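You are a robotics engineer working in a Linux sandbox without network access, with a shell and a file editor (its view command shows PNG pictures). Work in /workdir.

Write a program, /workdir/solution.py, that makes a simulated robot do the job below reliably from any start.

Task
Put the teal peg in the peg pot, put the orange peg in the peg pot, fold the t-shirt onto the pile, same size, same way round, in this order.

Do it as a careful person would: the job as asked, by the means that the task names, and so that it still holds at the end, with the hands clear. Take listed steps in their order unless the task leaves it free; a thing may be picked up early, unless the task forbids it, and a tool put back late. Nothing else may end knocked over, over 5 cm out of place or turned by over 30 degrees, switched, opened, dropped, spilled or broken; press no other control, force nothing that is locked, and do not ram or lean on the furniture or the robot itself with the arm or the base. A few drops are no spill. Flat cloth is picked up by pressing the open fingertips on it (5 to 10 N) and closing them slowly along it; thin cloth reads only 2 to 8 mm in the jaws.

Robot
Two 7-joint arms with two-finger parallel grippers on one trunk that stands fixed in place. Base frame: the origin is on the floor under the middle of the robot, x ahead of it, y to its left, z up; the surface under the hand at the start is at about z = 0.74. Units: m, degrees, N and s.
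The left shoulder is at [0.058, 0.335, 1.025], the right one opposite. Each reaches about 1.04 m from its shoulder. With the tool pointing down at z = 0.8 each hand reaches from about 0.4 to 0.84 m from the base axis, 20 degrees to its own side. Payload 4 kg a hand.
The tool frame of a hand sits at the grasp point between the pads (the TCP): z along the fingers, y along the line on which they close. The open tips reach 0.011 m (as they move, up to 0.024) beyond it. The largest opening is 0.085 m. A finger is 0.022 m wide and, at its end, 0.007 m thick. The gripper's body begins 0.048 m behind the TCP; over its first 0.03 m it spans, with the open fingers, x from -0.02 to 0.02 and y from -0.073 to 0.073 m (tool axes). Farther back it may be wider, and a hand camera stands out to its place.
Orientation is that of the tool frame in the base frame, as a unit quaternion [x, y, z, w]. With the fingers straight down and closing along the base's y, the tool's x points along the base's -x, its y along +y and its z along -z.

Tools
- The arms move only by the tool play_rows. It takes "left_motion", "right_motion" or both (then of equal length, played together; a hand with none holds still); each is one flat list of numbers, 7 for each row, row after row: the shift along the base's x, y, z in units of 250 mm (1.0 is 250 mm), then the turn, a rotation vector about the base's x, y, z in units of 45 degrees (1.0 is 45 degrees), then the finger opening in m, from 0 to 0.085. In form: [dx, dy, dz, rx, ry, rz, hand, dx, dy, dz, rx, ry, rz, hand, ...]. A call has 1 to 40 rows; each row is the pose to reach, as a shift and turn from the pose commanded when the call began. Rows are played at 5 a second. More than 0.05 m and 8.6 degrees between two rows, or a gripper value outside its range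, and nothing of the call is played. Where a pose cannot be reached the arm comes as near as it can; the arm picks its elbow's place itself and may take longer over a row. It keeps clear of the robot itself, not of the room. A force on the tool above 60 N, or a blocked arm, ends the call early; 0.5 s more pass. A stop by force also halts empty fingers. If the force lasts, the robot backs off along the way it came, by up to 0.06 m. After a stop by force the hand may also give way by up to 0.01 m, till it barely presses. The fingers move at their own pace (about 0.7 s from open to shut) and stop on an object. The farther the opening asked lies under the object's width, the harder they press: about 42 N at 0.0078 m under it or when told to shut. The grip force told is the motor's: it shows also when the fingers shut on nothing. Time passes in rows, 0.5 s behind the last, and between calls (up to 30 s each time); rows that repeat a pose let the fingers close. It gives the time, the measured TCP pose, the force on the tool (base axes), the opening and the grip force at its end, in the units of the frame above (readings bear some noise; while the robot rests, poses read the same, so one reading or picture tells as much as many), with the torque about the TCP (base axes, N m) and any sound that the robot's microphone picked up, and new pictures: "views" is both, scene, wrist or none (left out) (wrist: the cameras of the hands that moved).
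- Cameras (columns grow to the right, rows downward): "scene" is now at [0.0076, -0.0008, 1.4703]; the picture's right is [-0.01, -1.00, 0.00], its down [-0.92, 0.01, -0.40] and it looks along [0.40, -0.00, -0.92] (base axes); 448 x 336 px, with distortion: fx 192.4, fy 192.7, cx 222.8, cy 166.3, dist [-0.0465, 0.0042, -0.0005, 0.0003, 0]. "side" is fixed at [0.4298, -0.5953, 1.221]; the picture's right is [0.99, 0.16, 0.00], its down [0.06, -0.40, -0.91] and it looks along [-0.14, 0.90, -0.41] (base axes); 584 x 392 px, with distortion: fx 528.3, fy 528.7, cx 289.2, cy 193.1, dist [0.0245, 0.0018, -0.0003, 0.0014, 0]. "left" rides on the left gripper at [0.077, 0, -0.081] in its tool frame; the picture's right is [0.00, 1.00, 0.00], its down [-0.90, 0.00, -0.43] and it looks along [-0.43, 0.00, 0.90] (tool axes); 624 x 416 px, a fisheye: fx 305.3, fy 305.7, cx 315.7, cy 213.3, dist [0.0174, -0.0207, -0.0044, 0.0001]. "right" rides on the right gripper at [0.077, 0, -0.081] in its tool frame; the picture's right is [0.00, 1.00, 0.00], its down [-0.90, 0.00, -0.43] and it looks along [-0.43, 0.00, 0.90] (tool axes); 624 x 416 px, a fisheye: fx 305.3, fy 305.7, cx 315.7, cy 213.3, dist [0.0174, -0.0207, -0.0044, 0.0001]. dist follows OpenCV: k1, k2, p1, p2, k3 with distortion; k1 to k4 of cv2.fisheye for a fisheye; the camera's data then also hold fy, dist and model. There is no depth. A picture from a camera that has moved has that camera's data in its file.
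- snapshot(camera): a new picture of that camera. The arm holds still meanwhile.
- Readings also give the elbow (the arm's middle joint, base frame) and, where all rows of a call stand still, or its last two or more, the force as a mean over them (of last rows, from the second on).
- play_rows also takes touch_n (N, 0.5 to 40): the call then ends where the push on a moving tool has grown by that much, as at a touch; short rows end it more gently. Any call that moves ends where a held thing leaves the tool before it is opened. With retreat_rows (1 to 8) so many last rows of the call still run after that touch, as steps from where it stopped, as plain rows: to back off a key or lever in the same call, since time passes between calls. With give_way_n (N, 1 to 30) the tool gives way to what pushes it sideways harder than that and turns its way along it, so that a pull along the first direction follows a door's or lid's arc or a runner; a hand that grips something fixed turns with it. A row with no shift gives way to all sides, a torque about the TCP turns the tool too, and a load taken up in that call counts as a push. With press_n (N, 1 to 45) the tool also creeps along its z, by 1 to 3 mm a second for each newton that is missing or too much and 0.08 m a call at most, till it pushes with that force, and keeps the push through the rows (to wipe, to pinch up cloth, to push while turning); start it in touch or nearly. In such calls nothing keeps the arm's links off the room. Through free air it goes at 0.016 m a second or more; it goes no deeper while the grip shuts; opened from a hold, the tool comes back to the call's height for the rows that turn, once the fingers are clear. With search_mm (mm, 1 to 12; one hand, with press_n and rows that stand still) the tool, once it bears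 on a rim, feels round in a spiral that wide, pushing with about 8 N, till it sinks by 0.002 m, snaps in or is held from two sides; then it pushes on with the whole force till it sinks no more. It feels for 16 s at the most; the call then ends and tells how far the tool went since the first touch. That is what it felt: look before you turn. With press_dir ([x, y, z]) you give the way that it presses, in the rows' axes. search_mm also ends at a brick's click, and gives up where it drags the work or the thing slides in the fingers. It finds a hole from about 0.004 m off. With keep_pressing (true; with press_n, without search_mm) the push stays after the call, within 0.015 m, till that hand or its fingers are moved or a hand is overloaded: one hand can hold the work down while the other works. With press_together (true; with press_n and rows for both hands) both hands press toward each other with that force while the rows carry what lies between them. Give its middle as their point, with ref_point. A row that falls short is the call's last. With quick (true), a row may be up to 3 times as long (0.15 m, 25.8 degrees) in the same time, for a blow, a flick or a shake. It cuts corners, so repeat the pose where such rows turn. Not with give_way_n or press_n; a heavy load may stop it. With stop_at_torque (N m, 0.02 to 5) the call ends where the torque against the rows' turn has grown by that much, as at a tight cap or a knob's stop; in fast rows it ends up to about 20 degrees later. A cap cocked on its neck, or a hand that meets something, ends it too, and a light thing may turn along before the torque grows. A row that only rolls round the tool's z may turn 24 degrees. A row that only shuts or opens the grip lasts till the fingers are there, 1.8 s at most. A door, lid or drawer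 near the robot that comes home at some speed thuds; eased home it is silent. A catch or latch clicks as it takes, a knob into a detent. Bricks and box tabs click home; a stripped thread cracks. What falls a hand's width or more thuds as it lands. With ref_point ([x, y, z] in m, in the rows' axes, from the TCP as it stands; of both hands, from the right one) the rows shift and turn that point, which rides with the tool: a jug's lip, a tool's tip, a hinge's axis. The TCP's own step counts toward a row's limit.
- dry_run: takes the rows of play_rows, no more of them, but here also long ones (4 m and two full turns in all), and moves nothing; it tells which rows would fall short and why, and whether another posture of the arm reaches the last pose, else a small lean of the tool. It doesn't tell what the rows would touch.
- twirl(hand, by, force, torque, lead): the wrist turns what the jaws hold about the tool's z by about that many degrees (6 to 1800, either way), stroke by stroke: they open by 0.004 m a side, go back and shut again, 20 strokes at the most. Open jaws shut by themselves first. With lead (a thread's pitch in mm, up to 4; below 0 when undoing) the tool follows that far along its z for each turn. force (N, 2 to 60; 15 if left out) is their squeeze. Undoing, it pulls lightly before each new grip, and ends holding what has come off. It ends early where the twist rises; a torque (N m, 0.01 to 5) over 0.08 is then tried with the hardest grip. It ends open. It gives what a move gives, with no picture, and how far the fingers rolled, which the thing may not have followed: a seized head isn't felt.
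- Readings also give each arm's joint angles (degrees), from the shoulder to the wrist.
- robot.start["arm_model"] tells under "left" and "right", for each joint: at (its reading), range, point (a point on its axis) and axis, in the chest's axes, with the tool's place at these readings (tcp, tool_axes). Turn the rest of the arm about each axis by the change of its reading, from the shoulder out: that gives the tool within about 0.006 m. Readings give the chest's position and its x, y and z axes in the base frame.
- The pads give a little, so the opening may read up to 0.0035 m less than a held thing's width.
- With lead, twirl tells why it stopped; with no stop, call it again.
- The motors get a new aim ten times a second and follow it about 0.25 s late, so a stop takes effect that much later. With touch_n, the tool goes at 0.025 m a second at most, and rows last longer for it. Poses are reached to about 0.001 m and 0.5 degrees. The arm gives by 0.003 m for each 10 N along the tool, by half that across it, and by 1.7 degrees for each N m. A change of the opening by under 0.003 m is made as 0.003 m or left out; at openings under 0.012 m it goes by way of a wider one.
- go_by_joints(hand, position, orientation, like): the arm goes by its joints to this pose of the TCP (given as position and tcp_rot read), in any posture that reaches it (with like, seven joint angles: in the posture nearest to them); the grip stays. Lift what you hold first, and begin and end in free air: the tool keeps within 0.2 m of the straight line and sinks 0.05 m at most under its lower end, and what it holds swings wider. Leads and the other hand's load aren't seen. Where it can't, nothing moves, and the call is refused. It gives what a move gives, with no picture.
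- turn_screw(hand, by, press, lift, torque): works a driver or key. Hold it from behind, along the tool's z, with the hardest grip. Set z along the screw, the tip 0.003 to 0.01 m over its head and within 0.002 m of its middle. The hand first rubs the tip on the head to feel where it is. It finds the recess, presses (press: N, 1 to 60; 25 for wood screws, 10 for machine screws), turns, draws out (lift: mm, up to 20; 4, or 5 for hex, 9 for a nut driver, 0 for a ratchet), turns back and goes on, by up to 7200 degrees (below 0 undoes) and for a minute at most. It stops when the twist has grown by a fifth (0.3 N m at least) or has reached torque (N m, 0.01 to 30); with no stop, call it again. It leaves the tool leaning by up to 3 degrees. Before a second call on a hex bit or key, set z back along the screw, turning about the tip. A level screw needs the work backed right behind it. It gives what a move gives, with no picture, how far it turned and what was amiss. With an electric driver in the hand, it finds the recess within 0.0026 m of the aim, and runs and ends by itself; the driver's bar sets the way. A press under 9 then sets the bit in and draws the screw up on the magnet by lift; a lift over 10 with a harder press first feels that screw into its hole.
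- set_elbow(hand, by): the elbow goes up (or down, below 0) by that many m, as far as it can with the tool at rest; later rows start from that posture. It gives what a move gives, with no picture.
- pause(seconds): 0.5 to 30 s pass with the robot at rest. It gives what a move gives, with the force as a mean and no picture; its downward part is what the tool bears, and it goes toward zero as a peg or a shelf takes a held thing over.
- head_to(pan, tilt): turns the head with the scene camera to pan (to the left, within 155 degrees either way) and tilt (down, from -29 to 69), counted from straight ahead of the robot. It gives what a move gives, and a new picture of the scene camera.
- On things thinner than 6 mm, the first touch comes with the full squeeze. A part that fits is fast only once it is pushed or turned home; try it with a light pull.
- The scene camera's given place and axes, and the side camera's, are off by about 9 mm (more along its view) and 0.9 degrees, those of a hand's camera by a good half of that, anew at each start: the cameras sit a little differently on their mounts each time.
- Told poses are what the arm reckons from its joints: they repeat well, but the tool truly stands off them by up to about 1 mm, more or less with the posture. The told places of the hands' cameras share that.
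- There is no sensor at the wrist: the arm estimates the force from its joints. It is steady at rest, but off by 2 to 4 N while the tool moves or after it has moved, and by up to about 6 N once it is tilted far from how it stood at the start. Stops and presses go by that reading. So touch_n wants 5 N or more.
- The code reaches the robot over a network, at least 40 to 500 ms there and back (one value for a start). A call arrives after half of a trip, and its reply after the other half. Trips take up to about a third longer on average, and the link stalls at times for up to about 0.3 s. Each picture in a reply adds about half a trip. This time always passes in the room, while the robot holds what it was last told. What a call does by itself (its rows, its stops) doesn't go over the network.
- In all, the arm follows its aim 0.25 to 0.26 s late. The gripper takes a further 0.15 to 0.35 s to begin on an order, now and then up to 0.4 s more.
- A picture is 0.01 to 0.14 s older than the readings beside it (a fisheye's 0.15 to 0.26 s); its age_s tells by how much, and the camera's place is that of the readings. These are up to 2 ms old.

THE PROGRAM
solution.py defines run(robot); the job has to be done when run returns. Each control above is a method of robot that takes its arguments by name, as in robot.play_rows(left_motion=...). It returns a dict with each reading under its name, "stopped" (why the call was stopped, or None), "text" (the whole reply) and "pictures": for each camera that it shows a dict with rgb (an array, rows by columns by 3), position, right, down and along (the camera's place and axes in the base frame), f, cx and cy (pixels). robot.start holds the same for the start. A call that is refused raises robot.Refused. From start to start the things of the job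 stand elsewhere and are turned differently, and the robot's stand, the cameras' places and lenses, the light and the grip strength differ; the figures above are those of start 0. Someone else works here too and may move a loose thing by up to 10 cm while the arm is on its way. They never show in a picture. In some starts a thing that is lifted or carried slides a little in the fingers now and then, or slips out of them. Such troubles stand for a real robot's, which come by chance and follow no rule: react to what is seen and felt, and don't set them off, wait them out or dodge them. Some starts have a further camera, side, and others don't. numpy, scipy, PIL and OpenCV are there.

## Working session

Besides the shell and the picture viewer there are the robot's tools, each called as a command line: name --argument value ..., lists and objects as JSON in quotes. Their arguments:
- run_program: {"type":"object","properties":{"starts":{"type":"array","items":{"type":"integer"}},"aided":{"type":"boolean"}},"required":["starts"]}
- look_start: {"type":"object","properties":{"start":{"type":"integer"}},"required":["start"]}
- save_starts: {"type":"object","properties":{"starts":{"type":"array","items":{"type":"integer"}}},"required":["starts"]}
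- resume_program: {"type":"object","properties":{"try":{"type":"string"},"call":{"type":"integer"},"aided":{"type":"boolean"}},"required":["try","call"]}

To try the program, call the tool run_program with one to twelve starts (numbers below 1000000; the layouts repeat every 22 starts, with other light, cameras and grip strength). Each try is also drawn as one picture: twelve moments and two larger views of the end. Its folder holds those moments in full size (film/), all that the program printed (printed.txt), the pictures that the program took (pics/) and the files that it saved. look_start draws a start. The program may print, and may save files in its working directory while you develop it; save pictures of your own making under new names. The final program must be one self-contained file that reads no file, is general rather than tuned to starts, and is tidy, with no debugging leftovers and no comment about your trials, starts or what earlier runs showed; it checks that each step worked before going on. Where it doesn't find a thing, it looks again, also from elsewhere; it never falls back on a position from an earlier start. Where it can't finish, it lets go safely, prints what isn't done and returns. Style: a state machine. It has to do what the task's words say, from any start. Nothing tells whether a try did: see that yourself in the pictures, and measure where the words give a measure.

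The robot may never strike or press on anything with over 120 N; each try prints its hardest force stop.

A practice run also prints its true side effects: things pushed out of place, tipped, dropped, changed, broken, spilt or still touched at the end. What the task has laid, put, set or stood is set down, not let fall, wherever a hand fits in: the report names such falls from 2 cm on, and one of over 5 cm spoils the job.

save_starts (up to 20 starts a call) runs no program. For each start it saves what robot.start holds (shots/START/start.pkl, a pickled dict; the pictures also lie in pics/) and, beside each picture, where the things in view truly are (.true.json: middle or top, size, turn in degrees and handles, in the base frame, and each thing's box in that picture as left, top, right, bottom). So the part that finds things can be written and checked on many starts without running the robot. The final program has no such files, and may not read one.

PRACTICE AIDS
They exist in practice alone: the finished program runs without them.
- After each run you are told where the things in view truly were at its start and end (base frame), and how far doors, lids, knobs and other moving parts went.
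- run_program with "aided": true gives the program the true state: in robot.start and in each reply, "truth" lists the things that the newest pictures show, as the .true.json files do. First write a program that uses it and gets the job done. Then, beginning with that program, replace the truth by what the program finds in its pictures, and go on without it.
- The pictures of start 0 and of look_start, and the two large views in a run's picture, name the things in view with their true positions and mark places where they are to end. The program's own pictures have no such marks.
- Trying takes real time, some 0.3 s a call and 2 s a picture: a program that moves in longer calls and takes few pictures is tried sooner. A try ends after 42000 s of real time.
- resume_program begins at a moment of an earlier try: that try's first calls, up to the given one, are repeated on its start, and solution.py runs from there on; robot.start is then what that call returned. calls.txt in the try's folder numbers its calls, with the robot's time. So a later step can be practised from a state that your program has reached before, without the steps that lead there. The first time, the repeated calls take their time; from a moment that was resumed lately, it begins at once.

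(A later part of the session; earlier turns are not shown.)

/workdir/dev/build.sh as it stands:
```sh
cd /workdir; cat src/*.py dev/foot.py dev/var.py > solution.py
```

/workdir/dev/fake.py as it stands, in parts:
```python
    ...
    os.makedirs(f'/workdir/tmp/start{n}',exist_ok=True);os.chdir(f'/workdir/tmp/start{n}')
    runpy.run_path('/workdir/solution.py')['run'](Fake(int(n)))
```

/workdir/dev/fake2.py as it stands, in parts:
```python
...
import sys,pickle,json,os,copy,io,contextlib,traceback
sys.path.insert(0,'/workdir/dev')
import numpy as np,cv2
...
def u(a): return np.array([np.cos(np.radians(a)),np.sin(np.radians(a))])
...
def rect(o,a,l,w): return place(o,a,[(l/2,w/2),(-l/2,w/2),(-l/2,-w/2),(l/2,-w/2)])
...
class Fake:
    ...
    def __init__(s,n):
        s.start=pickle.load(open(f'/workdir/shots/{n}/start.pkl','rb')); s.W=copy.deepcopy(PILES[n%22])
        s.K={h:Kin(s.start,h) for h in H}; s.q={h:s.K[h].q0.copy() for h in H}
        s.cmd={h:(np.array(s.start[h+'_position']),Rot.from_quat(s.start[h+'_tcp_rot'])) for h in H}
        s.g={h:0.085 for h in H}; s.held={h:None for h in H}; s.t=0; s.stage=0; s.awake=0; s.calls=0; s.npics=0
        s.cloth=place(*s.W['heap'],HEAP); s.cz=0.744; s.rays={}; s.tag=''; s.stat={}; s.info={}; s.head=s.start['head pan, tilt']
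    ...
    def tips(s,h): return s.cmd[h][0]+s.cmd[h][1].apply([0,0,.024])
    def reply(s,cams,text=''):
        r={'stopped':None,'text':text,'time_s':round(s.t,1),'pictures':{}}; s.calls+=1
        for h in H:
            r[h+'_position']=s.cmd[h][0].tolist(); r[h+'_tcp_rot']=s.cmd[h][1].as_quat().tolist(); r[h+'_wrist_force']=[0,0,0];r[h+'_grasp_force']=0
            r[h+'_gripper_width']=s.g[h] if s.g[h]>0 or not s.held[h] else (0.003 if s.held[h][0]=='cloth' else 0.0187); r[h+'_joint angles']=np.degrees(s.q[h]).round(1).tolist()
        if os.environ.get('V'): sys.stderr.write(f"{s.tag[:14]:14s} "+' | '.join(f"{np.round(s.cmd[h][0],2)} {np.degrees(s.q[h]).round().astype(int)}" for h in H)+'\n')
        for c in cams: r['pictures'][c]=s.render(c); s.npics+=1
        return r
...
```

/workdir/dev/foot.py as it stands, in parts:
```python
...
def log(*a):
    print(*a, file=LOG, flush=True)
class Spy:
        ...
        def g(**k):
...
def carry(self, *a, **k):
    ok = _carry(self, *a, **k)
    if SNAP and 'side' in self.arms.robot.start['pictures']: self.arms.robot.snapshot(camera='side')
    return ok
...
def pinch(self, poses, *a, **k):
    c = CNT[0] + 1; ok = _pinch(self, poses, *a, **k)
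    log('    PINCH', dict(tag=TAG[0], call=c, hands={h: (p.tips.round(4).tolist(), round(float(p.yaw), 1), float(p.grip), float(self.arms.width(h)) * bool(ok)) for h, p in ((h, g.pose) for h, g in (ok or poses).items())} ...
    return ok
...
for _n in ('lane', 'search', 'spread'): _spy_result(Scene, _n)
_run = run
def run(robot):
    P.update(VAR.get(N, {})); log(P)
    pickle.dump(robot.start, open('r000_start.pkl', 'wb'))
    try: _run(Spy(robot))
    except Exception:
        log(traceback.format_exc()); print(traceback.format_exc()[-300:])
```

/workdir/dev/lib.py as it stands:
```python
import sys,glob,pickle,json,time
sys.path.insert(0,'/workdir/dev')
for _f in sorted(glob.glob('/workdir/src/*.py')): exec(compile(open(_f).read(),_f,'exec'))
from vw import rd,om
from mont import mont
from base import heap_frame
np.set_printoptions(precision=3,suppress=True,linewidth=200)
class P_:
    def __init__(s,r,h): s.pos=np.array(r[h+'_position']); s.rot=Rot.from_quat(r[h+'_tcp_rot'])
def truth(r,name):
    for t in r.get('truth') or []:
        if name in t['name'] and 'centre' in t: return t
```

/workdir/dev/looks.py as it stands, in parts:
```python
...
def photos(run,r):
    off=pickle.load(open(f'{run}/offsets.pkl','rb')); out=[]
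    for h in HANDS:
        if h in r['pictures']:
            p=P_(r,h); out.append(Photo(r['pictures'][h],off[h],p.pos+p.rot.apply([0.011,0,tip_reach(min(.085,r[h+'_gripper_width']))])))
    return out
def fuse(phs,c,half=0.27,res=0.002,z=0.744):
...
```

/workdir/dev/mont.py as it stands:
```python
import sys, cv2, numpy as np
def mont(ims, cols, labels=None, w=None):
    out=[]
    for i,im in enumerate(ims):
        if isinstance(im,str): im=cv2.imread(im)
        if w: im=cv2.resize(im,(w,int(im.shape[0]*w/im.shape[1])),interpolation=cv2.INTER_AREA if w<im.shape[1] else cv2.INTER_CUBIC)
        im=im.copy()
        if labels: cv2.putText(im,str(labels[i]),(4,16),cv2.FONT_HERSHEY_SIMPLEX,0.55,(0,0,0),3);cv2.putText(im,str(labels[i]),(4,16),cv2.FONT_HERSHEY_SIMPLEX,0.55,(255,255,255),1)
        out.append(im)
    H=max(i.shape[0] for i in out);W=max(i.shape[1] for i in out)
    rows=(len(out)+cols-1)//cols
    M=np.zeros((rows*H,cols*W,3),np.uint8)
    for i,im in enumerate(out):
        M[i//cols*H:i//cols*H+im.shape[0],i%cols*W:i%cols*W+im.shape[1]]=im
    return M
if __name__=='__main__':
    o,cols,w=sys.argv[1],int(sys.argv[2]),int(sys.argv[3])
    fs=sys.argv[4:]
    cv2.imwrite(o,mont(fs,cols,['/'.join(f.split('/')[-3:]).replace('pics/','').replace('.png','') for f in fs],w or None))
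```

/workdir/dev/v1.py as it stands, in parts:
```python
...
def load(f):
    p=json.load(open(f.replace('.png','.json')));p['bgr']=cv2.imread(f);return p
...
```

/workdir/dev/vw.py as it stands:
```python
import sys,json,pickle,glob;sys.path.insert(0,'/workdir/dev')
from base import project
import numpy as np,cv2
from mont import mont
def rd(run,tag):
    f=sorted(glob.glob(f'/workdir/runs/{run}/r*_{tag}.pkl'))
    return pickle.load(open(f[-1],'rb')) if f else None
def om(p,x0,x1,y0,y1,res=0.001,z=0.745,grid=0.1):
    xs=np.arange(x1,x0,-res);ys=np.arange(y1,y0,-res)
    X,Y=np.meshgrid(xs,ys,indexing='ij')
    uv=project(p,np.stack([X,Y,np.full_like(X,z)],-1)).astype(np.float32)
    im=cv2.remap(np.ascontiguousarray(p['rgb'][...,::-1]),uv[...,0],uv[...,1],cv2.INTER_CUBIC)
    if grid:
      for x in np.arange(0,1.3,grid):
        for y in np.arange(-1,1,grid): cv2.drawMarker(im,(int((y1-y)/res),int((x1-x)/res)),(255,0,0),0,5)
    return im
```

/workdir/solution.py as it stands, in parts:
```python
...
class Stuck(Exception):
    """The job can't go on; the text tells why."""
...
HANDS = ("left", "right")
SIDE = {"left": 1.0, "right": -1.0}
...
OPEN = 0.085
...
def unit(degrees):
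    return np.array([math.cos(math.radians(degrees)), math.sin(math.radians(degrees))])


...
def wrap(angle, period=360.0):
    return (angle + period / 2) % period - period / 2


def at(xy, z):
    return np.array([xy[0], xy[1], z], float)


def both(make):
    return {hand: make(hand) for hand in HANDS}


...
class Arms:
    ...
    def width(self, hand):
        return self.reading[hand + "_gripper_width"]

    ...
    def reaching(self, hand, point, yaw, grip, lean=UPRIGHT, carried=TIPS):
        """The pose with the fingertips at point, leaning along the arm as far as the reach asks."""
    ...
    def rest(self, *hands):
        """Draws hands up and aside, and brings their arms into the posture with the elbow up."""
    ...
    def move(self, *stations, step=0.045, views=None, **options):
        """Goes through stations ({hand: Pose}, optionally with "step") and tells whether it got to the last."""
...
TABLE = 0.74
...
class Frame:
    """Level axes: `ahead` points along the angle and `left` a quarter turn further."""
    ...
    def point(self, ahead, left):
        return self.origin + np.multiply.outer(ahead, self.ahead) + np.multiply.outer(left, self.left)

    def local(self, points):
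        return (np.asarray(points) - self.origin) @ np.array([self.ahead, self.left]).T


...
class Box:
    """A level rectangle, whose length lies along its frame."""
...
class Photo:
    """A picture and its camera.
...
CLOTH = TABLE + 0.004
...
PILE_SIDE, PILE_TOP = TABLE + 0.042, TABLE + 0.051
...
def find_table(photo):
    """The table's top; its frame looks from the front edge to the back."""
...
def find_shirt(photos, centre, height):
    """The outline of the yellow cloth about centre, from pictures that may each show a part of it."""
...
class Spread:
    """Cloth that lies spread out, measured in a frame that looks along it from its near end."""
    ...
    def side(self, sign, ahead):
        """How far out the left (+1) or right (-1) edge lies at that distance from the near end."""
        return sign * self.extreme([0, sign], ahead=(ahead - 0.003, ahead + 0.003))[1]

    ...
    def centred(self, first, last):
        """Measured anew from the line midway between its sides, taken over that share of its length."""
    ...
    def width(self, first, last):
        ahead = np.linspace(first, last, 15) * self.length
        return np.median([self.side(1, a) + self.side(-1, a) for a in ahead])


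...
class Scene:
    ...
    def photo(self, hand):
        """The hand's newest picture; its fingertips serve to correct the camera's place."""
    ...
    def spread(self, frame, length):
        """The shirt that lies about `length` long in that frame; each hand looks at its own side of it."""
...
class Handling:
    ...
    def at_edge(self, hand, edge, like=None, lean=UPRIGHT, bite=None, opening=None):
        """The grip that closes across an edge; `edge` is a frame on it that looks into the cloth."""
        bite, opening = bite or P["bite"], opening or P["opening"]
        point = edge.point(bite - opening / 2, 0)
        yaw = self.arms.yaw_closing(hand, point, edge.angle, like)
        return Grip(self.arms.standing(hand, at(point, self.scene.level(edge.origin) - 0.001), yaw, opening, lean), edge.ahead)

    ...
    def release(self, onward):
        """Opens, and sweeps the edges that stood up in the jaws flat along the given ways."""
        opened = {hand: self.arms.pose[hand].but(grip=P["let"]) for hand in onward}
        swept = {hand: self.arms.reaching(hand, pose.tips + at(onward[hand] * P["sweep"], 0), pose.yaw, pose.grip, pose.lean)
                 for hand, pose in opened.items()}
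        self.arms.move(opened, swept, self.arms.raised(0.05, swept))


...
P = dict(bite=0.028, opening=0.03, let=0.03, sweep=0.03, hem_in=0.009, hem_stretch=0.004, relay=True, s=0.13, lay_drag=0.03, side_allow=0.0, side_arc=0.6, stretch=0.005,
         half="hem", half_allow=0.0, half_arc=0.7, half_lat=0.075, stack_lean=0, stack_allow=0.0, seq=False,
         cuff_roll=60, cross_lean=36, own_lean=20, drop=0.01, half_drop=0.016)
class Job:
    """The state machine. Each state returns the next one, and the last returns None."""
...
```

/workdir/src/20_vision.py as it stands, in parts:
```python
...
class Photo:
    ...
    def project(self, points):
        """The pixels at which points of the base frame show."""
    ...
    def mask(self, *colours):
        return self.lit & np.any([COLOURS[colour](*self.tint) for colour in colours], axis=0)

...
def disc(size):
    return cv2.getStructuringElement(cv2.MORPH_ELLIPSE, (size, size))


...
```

```bash
cd /workdir; cat > dev/exp.py <<'E'


# ---- experiments on the transfer
P.update(flip_in=0.018, flip_lean=25, offset=0.245, slide_h=0.10, slide_bite=0.03, slide_open=0.045, slide_in=0.07)
def _held(self, frame, ahead, height, half):
    def pose(hand):
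        yaw = self.arms.pose[hand].yaw
        return self.arms.reaching(hand, at(frame.point(ahead, SIDE[hand] * half), TABLE + height), yaw + wrap(frame.angle + 90 - yaw, 180), 0.0,
                                  -frame.left * P["flip_lean"] * (hand == "left"))
    return both(pose)

def turn_face_up(self):
    arms, scene, handling, shirt = self.arms, self.scene, self.handling, self.shirt
    frame, pile = shirt.frame, scene.pile
    half = shirt.width(0.6, 0.9) / 2 - P["flip_in"]
    grips = handling.pinch(both(lambda hand: handling.at_edge(
        hand, Frame(frame.point(shirt.end(1, SIDE[hand] * half), SIDE[hand] * half), frame.angle + 180), frame.angle + 90,
        -frame.left * P["flip_lean"] * (hand == "left"), bite=0.028, opening=0.04)))
    if not grips:
        raise Stuck("no pinch")
    lane = Frame(pile.frame.point(-pile.length / 2, P["offset"]), pile.frame.angle)
    base = PILE_TOP - TABLE if P["offset"] < 0.15 else 0.0
    L, end = shirt.length, 0.028
    if not (handling.carry(_held(self, frame, L - 0.05, 0.1, half), _held(self, frame, L - 0.13, 0.2, half), _held(self, frame, L - 0.15, 0.25 + base, half),
                           _held(self, lane, 0.26, 0.24 + base, half))
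            and handling.carry(_held(self, lane, end + 0.12, 0.115 + base, half), _held(self, lane, end + 0.02, 0.025 + base, half),
                               _held(self, lane, end, 0.008 + base, half), step=0.035)):
        raise Stuck("lost")
    handling.release(both(lambda hand: -lane.ahead))
    if P["offset"] == 0:
        arms.rest("left")
        return self.inspect
    self.shirt = scene.spread(lane, pile.length).centred(0.15, 0.8)
    return self.slide_on

def watch(self):
    arms, pile = self.arms, self.scene.pile
    arms.move({"left": arms.reaching("left", at(pile.frame.point(-0.2, 0.42), 0.98), 90 + 25, OPEN, unit(-60) * 30)})

def slide_on(self):
    arms, scene, handling, shirt = self.arms, self.scene, self.handling, self.shirt
    frame, pile, hand = shirt.frame, scene.pile, "right"
    watch(self)
    middle = shirt.length / 2 + P.get("slide_at", 0)
    edge = Frame(frame.point(middle, -shirt.side(-1, middle)), frame.angle + 90)
    grips = handling.pinch({hand: handling.at_edge(hand, edge, bite=P["slide_bite"], opening=P["slide_open"])})
    if not grips:
        raise Stuck("no pinch")
    pose = grips[hand].pose
    ahead, left = pile.frame.local(pose.tips[:2])
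    goal = -shirt.width(0.15, 0.8) / 2 + edge.local(grips[hand].taken)[0]
    yaw, H, top = pose.yaw + pile.frame.angle - frame.angle, P["slide_h"], PILE_TOP - TABLE
    def over(l, z):
        return {hand: arms.reaching(hand, at(pile.frame.point(P.get("slide_at", 0), l), TABLE + z), yaw, 0.0, pile.frame.left * P.get("slide_lean", 0) * min(1, z / 0.05))}
    rim = pile.width / 2
    for stations in ([over(left + 0.005, H * 0.5), over(left - 0.005, H)], [over(rim - P["slide_in"], H)],
                     [over(rim - P["slide_in"] - 0.04, top + 0.025), over(goal, top + 0.01)]):
        if not handling.carry(*stations, step=0.03):
            raise Stuck("lost")
        arms.robot.snapshot(camera="left")
    handling.release({hand: -pile.frame.left})
    return self.inspect
Job.turn_face_up, Job.slide_on = turn_face_up, slide_on
E
python3 - <<'E'
s=open('/workdir/dev/foot.py').read()
s=s.replace('''    P.update(VAR.get(N, {})); log(P)
    pickle.dump(robot.start, open('r000_start.pkl', 'wb'))
    try: _run(Spy(robot))
''','''    P.update(VAR.get(N, {})); log(P)
    try:
        if N in RESUME: return resume(robot, *RESUME[N])
        pickle.dump(robot.start, open('r000_start.pkl', 'wb'))
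        _run(Spy(robot))
''').replace('''_run = run
''','''def resume(robot, batch, call, state):
    d = f'/workdir/runs/{batch}_start{N}'
    first = pickle.load(open(d + '/r000_start.pkl', 'rb')); pickle.dump(first, open('r000_start.pkl', 'wb'))
    spy = Spy(robot); spy.start = {**first, **robot.start}; CNT[0] = call
    job = Job(spy); scene = job.scene; spy.start = first
    scene.offset = pickle.load(open(d + '/offsets.pkl', 'rb')); scene.clarity = both(lambda h: 1.0)
    scene.table = find_table(Photo(first['pictures']['scene']))
    keep = {}
    for l in open(d + '/log.txt'):
        m = re.match(r'(\\d+) \\[', l)
        if m and int(m.group(1)) > call: break
        m = re.match(r' +(search \\w+|spread) (\\{.*\\}) (?:len )?(\\S+) (?:area )?(\\S+)', l)
        if m: keep[m.group(1)] = l; f = eval(m.group(2)); keep[m.group(1), 0] = Box(Frame(np.array(f['origin']), f['angle']), float(m.group(3)), float(m.group(4)))
    for k, l in keep.items():
        if isinstance(k, str): log(l.rstrip())
    scene.pile, scene.pot = keep['search pile', 0], keep['search pot', 0]; scene.mat = scene.pot
    scene.roughly.update(pile=scene.pile.centre, pot=scene.pot.centre)
    b = keep['spread', 0]
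    pickle.dump(robot.start, open(f'r{call:03d}_resumed.pkl', 'wb')); pickle.dump(scene.offset, open('offsets.pkl', 'wb'))
    if all(h in robot.start['pictures'] for h in HANDS):
        job.shirt = Spread(find_shirt([scene.photo(h) for h in HANDS], b.frame.point(b.length / 2, 0), CLOTH), b.frame)
        job.shirt = job.shirt.centred(*((0.52, 0.92) if 'side' in state or 'smooth' in state else (0.15, 0.8))) if state != 'fold_second_side' else job.shirt
    job.survey = getattr(job, state)
    try: job.run()
    except Stuck as reason: print('Stuck:', reason)
_run = run
''')
open('/workdir/dev/foot.py','w').write(s)
E
echo 'cd /workdir; cat src/*.py dev/exp.py dev/foot.py dev/var.py > solution.py' > dev/build.sh
cat > dev/var.py <<'E'
SNAP = True
VAR = {79: dict(), 85: dict(slide_h=0.13), 91: dict(offset=0)}
RESUME = {79: ('009', 92, 'turn_face_up'), 85: ('009', 84, 'turn_face_up'), 91: ('009', 93, 'turn_face_up')}
E
sh dev/build.sh
cat > dev/fakeres.py <<'E'
# offline check of a resumed run: fakeres.py N
import sys,os; sys.path.insert(0,'/workdir/dev')
from fake2 import *
import types,glob
n=int(sys.argv[1]); os.makedirs(f'/workdir/tmp/x_start{n}',exist_ok=True); os.chdir(f'/workdir/tmp/x_start{n}')
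m=types.ModuleType('sol'); sys.modules['sol']=m; G=m.__dict__; exec(compile(open('/workdir/solution.py').read(),'sol','exec'),G); G['SNAP']=False
b,c,st=G['RESUME'][n]; r=pickle.load(open(glob.glob(f'/workdir/runs/{b}_start{n}/r{c:03d}_*.pkl')[0],'rb'))
R=Fake(n%22); R.start0=R.start
for h in H: R.q[h]=np.radians(r[h+'_joint angles']); R.cmd[h]=(np.array(r[h+'_position']),Rot.from_quat(r[h+'_tcp_rot']))
first=R.start; rend=R.render
def render(c):
    R.start=first; return rend(c)
R.render=render; R.start=r; R.snapshot=lambda camera:R.reply([]); R.tag='x'
s=[t for t in r['truth'] if 'yellow' in t['name']][0]; R.cloth=np.array(s['corners'])[:,:2]
def released(T):
    if len(T)==2: mm=(T['left']+T['right'])[:2]/2; d=T['left']-T['right']; a=np.degrees(np.arctan2(d[1],d[0]))-90; R.cloth=rect(mm+u(a)*.085,a,.229,.19)
    else: R.cloth=rect(*R.W['pile'],.229,.19); R.cz=.797
R.released=released
G['run'](R)
print({k:(round(v,3),R.info['x',k]) for k,v in R.stat['x'].items()})
E
for n in 79 85 91; do python3 dev/fakeres.py $n; done; cut -c1-230 tmp/x_start91/log.txt | tail -22
```

```text
on pile [-0.1289726 -0.092177 ] [0.1040155 0.1027393] 0.229 0.19 0.043832158054697326
{'-err': (np.float64(-0.0), '(c4 [ 0.62 -0.13  0.98] [ 0.67 -0.29  1.  ])'), 'arms': (np.float64(0.068), '(c3 [ 0.52 -0.07  1.01] [ 0.52 -0.24  1.01])'), 'lim': (np.float64(23.471), '(c6 [  49   47    9   39   -7   94 -133] [-11  25 -12  80   5  75 -81])'), '-j3': (np.float64(-58.739), '(c3 [ 0.43 -0.03  1.01] [ 0.41 -0.2   1.01])'), 'table': (np.float64(0.047), '(c2 [ 0.55 -0.05  0.76] [ 0.55 -0.22  0.76])'), 'pot': (np.float64(0.097), '(c2 [ 0.55 -0.05  0.76] [ 0.55 -0.22  0.76])'), 'pile': (np.float64(-0.001), '(c10 [ 0.28 -0.09  1.  ] [ 0.53 -0.32  0.76])')}
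on pile [-0.15155269 -0.05480215] [0.0807959  0.13960415] 0.23 0.19 0.04352829905033391
{'-err': (np.float64(-0.0), '(c3 [ 0.79 -0.26  0.99] [ 0.75 -0.43  1.  ])'), 'arms': (np.float64(0.074), '(c6 [ 0.55 -0.2   0.92] [ 0.5  -0.36  0.92])'), 'lim': (np.float64(23.028), '(c20 [-33   6   1  98   0  76   1] [-33  35 -20  53  12  94  -6])'), '-j3': (np.float64(-68.289), '(c3 [0.39 0.01 1.01] [ 0.37 -0.16  1.01])'), 'table': (np.float64(0.047), '(c2 [ 0.52 -0.    0.76] [ 0.52 -0.17  0.76])'), 'pot': (np.float64(0.076), '(c2 [ 0.52 -0.    0.76] [ 0.52 -0.17  0.76])'), 'pile': (np.float64(-0.002), '(c10 [ 0.48 -0.08  1.  ] [ 0.61 -0.4   0.76])'), 'unwind': (1, '(c19 [0.35 0.52 1.06] [ 0.56 -0.55  1.08])')}
on pile [-0.09285322 -0.08594916] [0.10439297 0.07844744] 0.233 0.195 0.03169547292180173
{'-err': (np.float64(-0.0), '(c6 [ 0.23 -0.48  0.99] [ 0.23 -0.7   0.87])'), 'arms': (np.float64(0.035), '(c6 [ 0.23 -0.53  0.99] [ 0.23 -0.7   0.87])'), 'lim': (np.float64(26.507), '(c3 [ 50  65 -39  35  30  25  22] [-39  37   3  53  -2  90 -48])'), '-j3': (np.float64(-52.866), '(c3 [ 0.4  -0.13  1.06] [ 0.4  -0.3   1.07])'), 'table': (np.float64(0.047), '(c2 [ 0.53 -0.13  0.76] [ 0.54 -0.3   0.76])'), 'pot': (np.float64(0.088), '(c2 [ 0.53 -0.13  0.76] [ 0.54 -0.3   0.76])'), 'pile': (np.float64(0.006), '(c4 [ 0.26 -0.53  0.82] [ 0.26 -0.7   0.82])')}
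== turn_face_up
94 [+0] turn_face_up pinch<pinch play_rows n25 t5.8  | l [0.531, -0.127, 0.794] F[0, 0, 0] w0.04 j[13, 61, -42, 78, 25, 36, 38] | r [0.542, -0.295, 0.792] F[0, 0, 0] w0.04 j[-1, 42, -8, 98, 8, 41, -100]
     ! 
95 [+0] turn_face_up pinch<pinch play_rows n2 t6.9  | l [0.531, -0.127, 0.764] F[0, 0, 0] w0.04 j[14, 63, -41, 78, 26, 33, 38] | r [0.542, -0.295, 0.762] F[0, 0, 0] w0.04 j[-1, 45, -7, 99, 9, 37, -101]
     ! 
96 [+0] turn_face_up pinch<pinch play_rows n2 t9.5  | l [0.531, -0.127, 0.762] F[0, 0, 0] w0.003 j[14, 64, -41, 78, 26, 33, 38] | r [0.542, -0.295, 0.76] F[0, 0, 0] w0.003 j[-1, 45, -7, 99, 9, 37, -101]
     ! 
    TRY turn_face_up 0 {'left': (0.003, 0), 'right': (0.003, 0)}
    PINCH {'tag': 'turn_face_up', 'call': 94, 'hands': {'left': ([0.5313, -0.1377, 0.7424], 90.7, 0.04, 0.003), 'right': ([0.5418, -0.2955, 0.7374], 90.7, 0.04, 0.003)}}
97 [+0] turn_face_up carry<carry play_rows n19 t14.0  | l [0.483, -0.517, 1.043] F[0, 0, 0] w0.003 j[50, 65, -40, 35, 30, 25, 22] | r [0.492, -0.696, 1.055] F[0, 0, 0] w0.003 j[-39, 37, 3, 53, -2, 90, -48]
     ! 
98 [+0] turn_face_up carry<carry play_rows n10 t16.7  | l [0.256, -0.527, 0.819] F[0, 0, 0] w0.003 j[68, 75, -31, 31, 29, 43, 6] | r [0.26, -0.7, 0.823] F[0, 0, 0] w0.003 j[-60, 32, 3, 109, -3, 38, -25]
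     ! 
99 [+0] turn_face_up release<turn_face_up play_rows n4 t18.3  | l [0.226, -0.528, 0.869] F[0, 0, 0] w0.03 j[70, 71, -30, 32, 29, 46, 3] | r [0.23, -0.7, 0.873] F[0, 0, 0] w0.03 j[-63, 26, 3, 109, -2, 45, -22]
     ! 
100 [+1] turn_face_up rest<turn_face_up play_rows n27 t24.4  | l [0.35, 0.52, 1.06] F[0, 0, 0] w0.085 j[-30, 6, 4, 98, 0, 76, 1]
     ! 
== inspect
101 [+1] inspect look<inspect play_rows n9 t27.0  | r [0.339, -0.611, 1.084] F[0, 0, 0] w0.085 j[-53, 12, -9, 86, 2, 82, -2]
     ! 
102 [+1] inspect rest<inspect play_rows n4 t28.5  | l [0.35, 0.52, 1.06] F[0, 0, 0] w0.085 j[-30, 6, 4, 98, 0, 76, 1] | r [0.35, -0.52, 1.06] F[0, 0, 0] w0.085 j[-47, 6, -15, 98, 2, 76, -1]
     ! 
```

```bash
cd /workdir; sed -i 's/offset=0.245/offset=0.26/' dev/exp.py; sh dev/build.sh
```

```text
(no output)
```

resume_program --try "009_start79" --call 92 --aided true

```text
start 79: the program ran to its end; ended at 294 s after 25 calls; force stops 0; side effects: none; picture: runs/010_start79/film.png
truly, at the start (base frame, m): teal peg middle [0.409, 0.132, 0.748], turned -31.0 degrees; peg pot top [0.687, 0.137, 0.75], turned -113.0 degrees; orange peg middle [0.56, 0.107, 0.754], turned 95.0 degrees; yellow t-shirt middle [0.539, -0.116, 0.775], its own corners (two of the hem, then the upper outer ends) [[0.496, -0.132, 0.743], [0.537, -0.129, 0.741], [0.6, -0.176, 0.741], [0.496, -0.021, 0.741]], the middle of its top edge [0.588, -0.09, 0.746], 21% lying open; folded blue t-shirt middle [0.558, -0.483, 0.78], turned -80.0 degrees; folded green t-shirt middle [0.569, -0.471, 0.759], turned -83.0 degrees; clothes board middle [0.562, -0.478, 0.744], turned -82.0 degrees; peg mat middle [0.627, 0.162, 0.743], turned -113.0 degrees; peg pot middle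 [0.687, 0.137, 0.766], turned -113.0 degrees
truly, at the end (base frame, m): teal peg middle [0.699, 0.16, 0.758], turned -21.0 degrees; peg pot top [0.687, 0.136, 0.75], turned -113.0 degrees; orange peg middle [0.685, 0.12, 0.758], turned 155.0 degrees; yellow t-shirt middle [0.555, -0.467, 0.794], its own corners (two of the hem, then the upper outer ends) [[0.663, -0.365, 0.767], [0.616, -0.483, 0.792], [0.544, -0.457, 0.802], [0.596, -0.488, 0.813]], the middle of its top edge [0.66, -0.463, 0.8], 28% lying open; folded blue t-shirt middle [0.563, -0.513, 0.78], turned -80.0 degrees; folded green t-shirt middle [0.572, -0.492, 0.759], turned -83.0 degrees; clothes board middle [0.562, -0.478, 0.744], turned -82.0 degrees
on pile [-0.1025062  -0.09664602] [0.12051247 0.10731053] 0.229 0.19 0.037280090616723056
```

```bash
ls -lt --time-style=full-iso /workdir/runs | head -5
```

```text
total 220
drwxr-xr-x 4 agent agent 4096 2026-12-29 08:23:26.288911999 +0000 010_start79
drwxr-xr-x 4 agent agent 4096 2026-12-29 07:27:54.544808985 +0000 009_start88
drwxr-xr-x 4 agent agent 4096 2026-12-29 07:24:24.180802481 +0000 009_start83
drwxr-xr-x 4 agent agent 4096 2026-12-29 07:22:46.412799458 +0000 009_start82
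```

resume_program --try "009_start91" --call 93 --aided true

```text
start 91: the program ran to its end; ended at 281 s after 11 calls; force stops 0; side effects: none; picture: runs/011_start91/film.png
truly, at the start (base frame, m): teal peg middle [0.359, 0.001, 0.754], turned 110.0 degrees; peg pot top [0.52, 0.089, 0.75], turned -85.0 degrees; orange peg middle [0.418, 0.08, 0.754], turned -91.0 degrees; yellow t-shirt middle [0.365, -0.263, 0.775], its own corners (two of the hem, then the upper outer ends) [[0.319, -0.264, 0.743], [0.359, -0.275, 0.741], [0.404, -0.339, 0.741], [0.355, -0.159, 0.741]], the middle of its top edge [0.419, -0.254, 0.746], 20% lying open; peg pot middle [0.52, 0.089, 0.766], turned -85.0 degrees; peg mat middle [0.455, 0.083, 0.743], turned -85.0 degrees; folded blue t-shirt middle [0.35, -0.618, 0.78], turned -89.0 degrees; folded green t-shirt middle [0.36, -0.614, 0.759], turned -92.0 degrees; clothes board middle [0.355, -0.613, 0.744], turned -90.0 degrees
truly, at the end (base frame, m): teal peg middle [0.533, 0.104, 0.758], turned -173.0 degrees; peg pot top [0.531, 0.082, 0.75], turned -86.0 degrees; orange peg middle [0.535, 0.061, 0.758], turned 6.0 degrees; yellow t-shirt middle [0.329, -0.623, 0.802], its own corners (two of the hem, then the upper outer ends) [[0.399, -0.54, 0.793], [0.385, -0.713, 0.751], [0.406, -0.621, 0.803], [0.374, -0.615, 0.807]], the middle of its top edge [0.445, -0.614, 0.792], 33% lying open; folded blue t-shirt middle [0.349, -0.618, 0.78], turned -89.0 degrees; folded green t-shirt middle [0.36, -0.614, 0.759], turned -92.0 degrees; clothes board middle [0.355, -0.613, 0.744], turned -90.0 degrees
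on pile [-0.12546666 -0.12663809] [0.11226745 0.11712111] 0.233 0.195 0.04812583608559519
```

```bash
ls -lt --time-style=full-iso /workdir/runs | head -5
```

```text
total 224
drwxr-xr-x 4 agent agent 4096 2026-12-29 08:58:47.324977579 +0000 011_start91
drwxr-xr-x 4 agent agent 4096 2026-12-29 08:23:26.288911999 +0000 010_start79
drwxr-xr-x 4 agent agent 4096 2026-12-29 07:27:54.544808985 +0000 009_start88
drwxr-xr-x 4 agent agent 4096 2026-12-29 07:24:24.180802481 +0000 009_start83
```

```bash
cd /workdir; cat > dev/allpics.py <<'E'
# all pictures of a run: allpics.py RUN cols w [cams]
import sys; sys.path.insert(0,'/workdir/dev')
from lib import *
ims=[];lab=[]
for run in sys.argv[1].split(','):
  for f in sorted(glob.glob(f'/workdir/runs/{run}/r*.pkl')):
    if f.endswith('_start.pkl') or 'resumed' in f: continue
    r=pickle.load(open(f,'rb')); s=truth(r,'yellow')
    for c,p in r['pictures'].items():
        if len(sys.argv)>4 and c not in sys.argv[4]: continue
        ph=Photo(p); m=ph.mask('yellow'); m=cv2.morphologyEx(m.astype(np.uint8),cv2.MORPH_OPEN,disc(5))>0
        if m.sum()<200: continue
        v,u=np.nonzero(m); h=int(max(np.ptp(np.percentile(v,[2,98])),np.ptp(np.percentile(u,[2,98])))*0.85)+10; cu,cv=int(np.median(u)),int(np.median(v))
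        im=cv2.copyMakeBorder(np.ascontiguousarray(p['rgb'][...,::-1]),600,600,600,600,cv2.BORDER_CONSTANT)[600+cv-h:600+cv+h,600+cu-h:600+cu+h]
        ims.append(im); lab.append(f"{run[-2:]} {f.split('/')[-1][1:12]} {c}")
cv2.imwrite('/workdir/tmp/a.png',mont(ims,int(sys.argv[2]),lab,int(sys.argv[3])))
E
python3 dev/allpics.py 010_start79,011_start91 5 320; grep -v TRUE runs/010_start79/log.txt | cut -c1-200 | sed -n '4,60p' | grep -v '!' | cut -c1-150
```

```text
    search teal {'origin': [0.4108, 0.136], 'angle': -31.3} 0.08 0.024
    search orange {'origin': [0.5601, 0.1119], 'angle': -85.1} 0.082 0.024
    spread {'origin': [0.3091, -0.1172], 'angle': -4.4} len 0.256 area 0.043
== turn_face_up
93 [+2089] turn_face_up pinch<pinch play_rows n26 t250.3  | l [0.55, -0.048, 0.794] F[0.6, 1.4, -0.1] w0.0421 j[3, 62, -46, 80, 23, 41, 54] | r [0.548
94 [+2116] turn_face_up pinch<pinch play_rows n2 t251.8  | l [0.551, -0.049, 0.771] F[-1.7, 3.1, 9.8] w0.0405 j[3, 64, -45, 80, 24, 39, 55] | r [0.548
95 [+2157] turn_face_up pinch<pinch play_rows n2 t253.4  | l [0.551, -0.05, 0.772] F[-1.9, 3.1, 11.2] w0.0073 j[3, 64, -45, 80, 24, 38, 55] | r [0.548
    TRY turn_face_up 0 {'left': (0.0073, 11), 'right': (0.0043, 14)}
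    PINCH {'tag': 'turn_face_up', 'call': 93, 'hands': {'left': ([0.5495, -0.0589, 0.7424], 83.5, 0.04, 0.0073), 'right': ([0.548, -0.2164, 0.7374], 8
96 [+2241] turn_face_up carry<carry play_rows n15 t257.1  | l [0.642, -0.111, 1.002] F[-0.1, 1.1, 0.4] w0.0065 j[17, 56, -43, 40, 19, 73, 39] | r [0.6
98 [+2307] turn_face_up carry<carry play_rows n10 t259.7  | l [0.416, -0.151, 0.776] F[4.4, 0.5, 8.4] w0.0065 j[30, 50, -26, 99, 25, 14, 13] | r [0.44
100 [+2393] turn_face_up release<turn_face_up play_rows n4 t263.3  | l [0.383, -0.155, 0.82] F[0.5, 0.3, 0.3] w0.0305 j[32, 44, -28, 101, 22, 18, 11] 
101 [+2406] turn_face_up look<spread play_rows n27 t269.3  | l [0.491, -0.104, 1.018] F[-0.5, 0.5, 1.3] w0.0848 j[50, 45, 12, 44, -9, 92, -132] | r [0
    spread {'origin': [0.3724, -0.2477], 'angle': 9.9} len 0.251 area 0.0398
== slide_on
102 [+2415] slide_on watch<slide_on play_rows n21 t274.2  | l [0.284, -0.09, 1.001] F[1.1, 0.5, -1.6] w0.0848 j[42, 9, -24, 115, 12, 27, -9]
103 [+2423] slide_on pinch<pinch play_rows n14 t277.6  | r [0.519, -0.311, 0.791] F[1.6, -0.6, 2.4] w0.0451 j[-16, 43, -28, 102, 29, 42, -12]
104 [+2437] slide_on pinch<pinch play_rows n2 t278.5  | r [0.519, -0.31, 0.767] F[-2.0, 0.4, 14.1] w0.0473 j[-15, 46, -26, 103, 30, 38, -13]
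105 [+2473] slide_on pinch<pinch play_rows n2 t280.5  | r [0.522, -0.309, 0.77] F[-0.1, 2.3, 16.8] w0.0043 j[-15, 46, -26, 103, 30, 38, -13]
    TRY slide_on 0 {'right': (0.0043, 14)}
    PINCH {'tag': 'slide_on', 'call': 103, 'hands': {'right': ([0.5196, -0.311, 0.7367], 195.7, 0.045, 0.0043)}}
106 [+2497] slide_on carry<carry play_rows n4 t282.0  | r [0.53, -0.314, 0.865] F[0.1, 0.7, 1.3] w0.0041 j[-18, 37, -31, 96, 23, 53, -12]
109 [+2527] slide_on carry<carry play_rows n5 t283.9  | r [0.554, -0.455, 0.865] F[0.8, 0.2, 1.1] w0.0041 j[-32, 41, -30, 88, 23, 57, 6]
112 [+2557] slide_on carry<carry play_rows n5 t285.6  | r [0.571, -0.554, 0.827] F[-0.3, 1.1, 3.0] w0.0041 j[-39, 50, -29, 79, 26, 58, 15]
115 [+2594] slide_on release<slide_on play_rows n4 t287.7  | r [0.577, -0.583, 0.876] F[-0.6, -0.4, 1.4] w0.03 j[-41, 48, -30, 71, 24, 66, 20]
== inspect
116 [+2603] inspect look<inspect play_rows n7 t289.8  | r [0.548, -0.476, 1.085] F[0.8, -0.6, 2.0] w0.0853 j[-31, 30, -27, 62, 13, 91, -9]
117 [+2611] inspect rest<inspect play_rows n15 t293.5  | l [0.349, 0.521, 1.06] F[-1.2, 0.6, 0.5] w0.0848 j[-12, 5, 24, 99, -2, 76, 4] | r [0.35, -0.5
```

View /workdir/tmp/a.png

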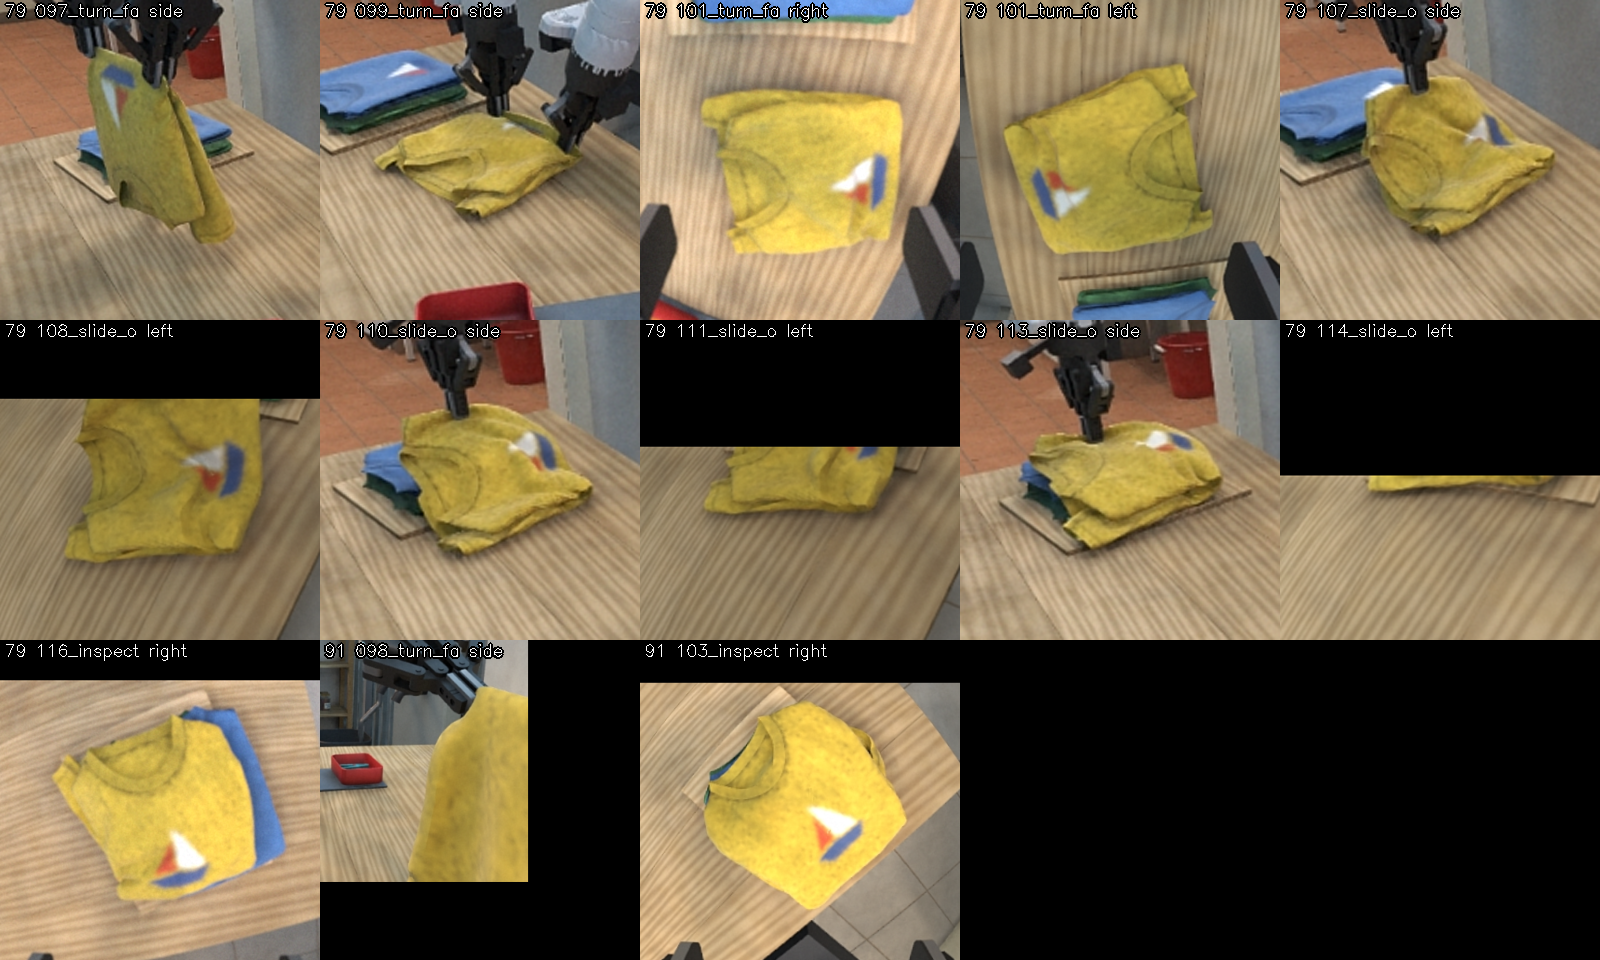

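```bash
cd /workdir; python3 - <<'E'
import sys; sys.path.insert(0,'/workdir/dev')
from lib import *
for f in sorted(glob.glob('/workdir/runs/010_start79/r1*.pkl')):
    r=pickle.load(open(f,'rb')); s=truth(r,'yellow'); b=truth(r,'blue'); g=truth(r,'green')
    print(f[-20:], b and b['centre'], g and g['centre'], s and (s['own_corners'][:2], s['neck']))
ims=[]
for k in (107,110,113):
    r=pickle.load(open(f'/workdir/runs/010_start79/r{k}_slide_on.pkl','rb')); ph=Photo(r['pictures']['side']); u,v=ph.project([0.55,-0.38,0.8]).astype(int)
    ims.append(np.ascontiguousarray(r['pictures']['side']['rgb'][max(v-70,0):v+70,max(u-110,0):u+110,::-1]))
cv2.imwrite('/workdir/tmp/b.png',mont(ims,3,None,520))
E
```

```text
101_turn_face_up.pkl [0.558, -0.483, 0.78] [0.569, -0.471, 0.759] ([[0.58, -0.105, 0.752], [0.628, -0.271, 0.753]], [0.585, -0.188, 0.747])
79/r107_slide_on.pkl [0.558, -0.483, 0.78] [0.569, -0.471, 0.759] ([[0.603, -0.161, 0.752], [0.598, -0.345, 0.774]], [0.61, -0.24, 0.77])
79/r108_slide_on.pkl [0.558, -0.483, 0.78] [0.569, -0.471, 0.759] ([[0.603, -0.161, 0.752], [0.596, -0.345, 0.773]], [0.61, -0.24, 0.77])
79/r110_slide_on.pkl [0.558, -0.483, 0.78] [0.569, -0.471, 0.759] ([[0.642, -0.291, 0.754], [0.603, -0.403, 0.792]], [0.637, -0.369, 0.792])
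79/r111_slide_on.pkl [0.558, -0.483, 0.78] [0.569, -0.471, 0.759] ([[0.642, -0.291, 0.754], [0.603, -0.403, 0.792]], [0.637, -0.369, 0.792])
79/r113_slide_on.pkl [0.563, -0.513, 0.78] [0.572, -0.492, 0.759] ([[0.663, -0.366, 0.768], [0.616, -0.483, 0.792]], [0.657, -0.459, 0.802])
79/r114_slide_on.pkl [0.563, -0.513, 0.78] [0.572, -0.492, 0.759] ([[0.663, -0.366, 0.768], [0.616, -0.483, 0.792]], [0.657, -0.459, 0.802])
t79/r116_inspect.pkl [0.563, -0.513, 0.78] [0.572, -0.492, 0.759] ([[0.663, -0.365, 0.767], [0.616, -0.483, 0.792]], [0.66, -0.463, 0.8])
```

View /workdir/tmp/b.png

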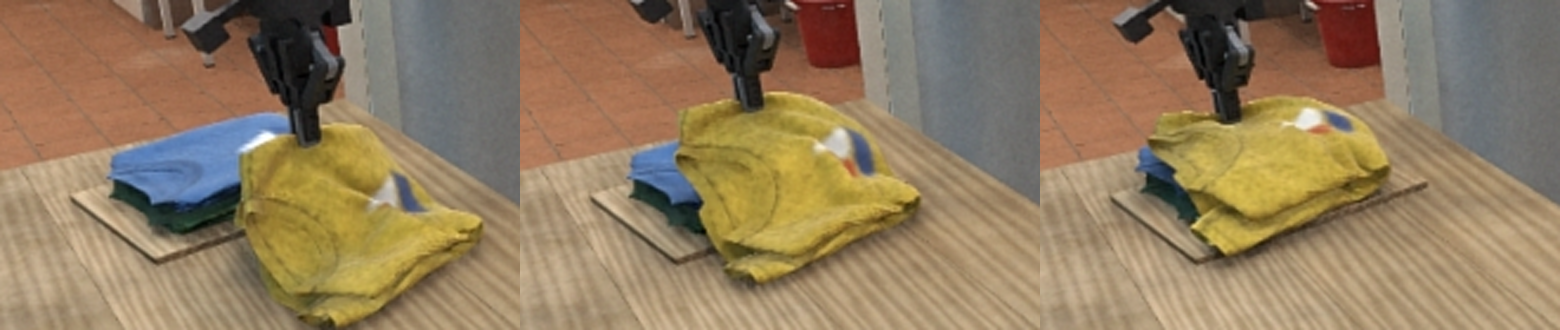

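```bash
cd /workdir; cat > dev/folds.py <<'E'
# fold lines after each side fold: folds.py BATCH [starts]
import sys; sys.path.insert(0,'/workdir/dev')
from looks import *
import re
def spreads(run):
    out=[];tag='';call=0
    for l in open(run+'/log.txt'):
        if l.startswith('=='): tag=l.split()[1]
        m=re.match(r'(\d+) \[',l)
        if m: call=int(m.group(1))
        m=re.match(r' +spread (\{.*\}) len (\S+)',l)
        if m:
            fs=glob.glob(f'{run}/r{call:03d}_*.pkl')
            if not fs: continue
            r=pickle.load(open(fs[0],'rb')); f=eval(m.group(1)); fr=Frame(np.array(f['origin']),f['angle'])
            out.append((tag,Spread(find_shirt(photos(run,r),fr.point(float(m.group(2))/2,0),CLOTH),fr),truth(r,'yellow'),r))
    return out
if __name__=='__main__':
  for n in eval(sys.argv[2]):
    run=f'/workdir/runs/{sys.argv[1]}_start{n}'; S=spreads(run); Pn=eval(open(run+'/log.txt').readline())
    flat=[s for s in S if s[0] in('turn_over','smooth_out')][-1]; c=flat[1].centred(.52,.92); fr=c.frame
    o=f"{n} seq{int(Pn.get('seq',0))} b{Pn['bite']} len {c.length:.3f} w {c.width(.52,.92):.3f} area {c.outline.area:.4f} neck {np.round(fr.local(flat[2]['neck'][:2]),3)} z{flat[2]['neck'][2]}"
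    for t,s,tr,r in S:
        if 'side' in t:
            sp=Spread(s.outline,fr); sg=1 if 'first' in t else -1; oc=fr.local(np.array(tr['own_corners'])[:,:2])
            o+=f" | {[int(sp.side(sg,a)*1000) for a in (.06,.13,.22,.32,.41)]} hem {int(1000*sg*oc[0 if sg>0 else 1,1])} cuff {int(1000*sg*oc[3 if sg>0 else 2,1])}"
    print(o)
E
python3 dev/folds.py 009 "[78,81,84,86,89,90,79,82,83,85,88,91]"
```

```text
78 seq0 b0.022 len 0.442 w 0.319 area 0.1462 neck [ 0.009 -0.001] z0.742 | [87, 87, 90, 88, 84] hem 30 cuff -35 | [61, 70, 75, 82, 82] hem 43 cuff -61
81 seq0 b0.037 len 0.442 w 0.320 area 0.1417 neck [0.007 0.003] z0.742 | [60, 61, 68, 71, 77] hem 58 cuff -1 | [86, 89, 90, 90, 86] hem 49 cuff -52
84 seq0 b0.03 len 0.441 w 0.310 area 0.1349 neck [0.012 0.006] z0.742 | [62, 75, 85, 92, 97] hem 19 cuff 37 | [54, 62, 72, 87, 94] hem 39 cuff 12
86 seq0 b0.028 len 0.441 w 0.319 area 0.1449 neck [0.005 0.005] z0.742 | [82, 86, 88, 91, 85] hem 46 cuff -25 | [65, 70, 75, 80, 84] hem 37 cuff 3
89 seq0 b0.027 len 0.410 w 0.316 area 0.1307 neck [ 0.037 -0.005] z0.742 | [98, 99, 105, 107, 103] hem 56 cuff 17 | [73, 78, 83, 100, 7] hem 75 cuff 8
90 seq0 b0.022 len 0.441 w 0.313 area 0.1377 neck [0.007 0.004] z0.742 | [55, 61, 71, 77, 82] hem 28 cuff 36 | [87, 89, 91, 89, 91] hem 32 cuff -37
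79 seq1 b0.028 len 0.444 w 0.321 area 0.1464 neck [ 0.013 -0.016] z0.742 | [93, 92, 94, 91, 88] hem 22 cuff -33 | [88, 97, 100, 106, 106] hem 57 cuff -4
82 seq1 b0.027 len 0.448 w 0.307 area 0.1370 neck [0.008 0.013] z0.742 | [95, 93, 103, 102, 96] hem 44 cuff -24 | [101, 103, 102, 104, 96] hem 39 cuff 21
83 seq1 b0.022 len 0.431 w 0.319 area 0.1403 neck [ 0.013 -0.005] z0.742 | [104, 101, 100, 93, 89] hem 22 cuff -12 | [81, 86, 90, 93, 94] hem 48 cuff -24
85 seq1 b0.022 len 0.438 w 0.321 area 0.1442 neck [ 0.005 -0.001] z0.742 | [98, 95, 96, 96, 94] hem 18 cuff -40 | [88, 93, 98, 101, 101] hem 58 cuff -6
88 seq1 b0.037 len 0.441 w 0.323 area 0.1447 neck [0.007 0.   ] z0.742 | [99, 98, 97, 96, 92] hem 41 cuff -24 | [75, 80, 84, 87, 88] hem 80 cuff -23
91 seq1 b0.03 len 0.430 w 0.321 area 0.1435 neck [ 0.015 -0.006] z0.742 | [104, 105, 108, 111, 105] hem 49 cuff -11 | [93, 95, 95, 96, 98] hem 37 cuff -27
```

```bash
cd /workdir; cat > tmp/c.py <<'E'
import sys; sys.path.insert(0,'/workdir/dev')
from folds import *
ims=[];lab=[]
for n in [78,79,85,88,91,86]:
    run=f'/workdir/runs/009_start{n}'; S=spreads(run)
    fr=[s for s in S if s[0] in('turn_over','smooth_out')][-1][1].centred(.52,.92).frame
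    for t,s,tr,r in S:
        if 'side' in t:
            ph=photos(run,r)[0 if 'first' in t else 1]
            im,px=fuse([ph],fr.point(0.11,0),0.125,0.00065,0.755); ims.append(im); lab.append(f'{n} {t}')
cv2.imwrite('/workdir/tmp/a.png',mont(ims,4,lab))
E
python3 tmp/c.py
```

```text
(no output)
```

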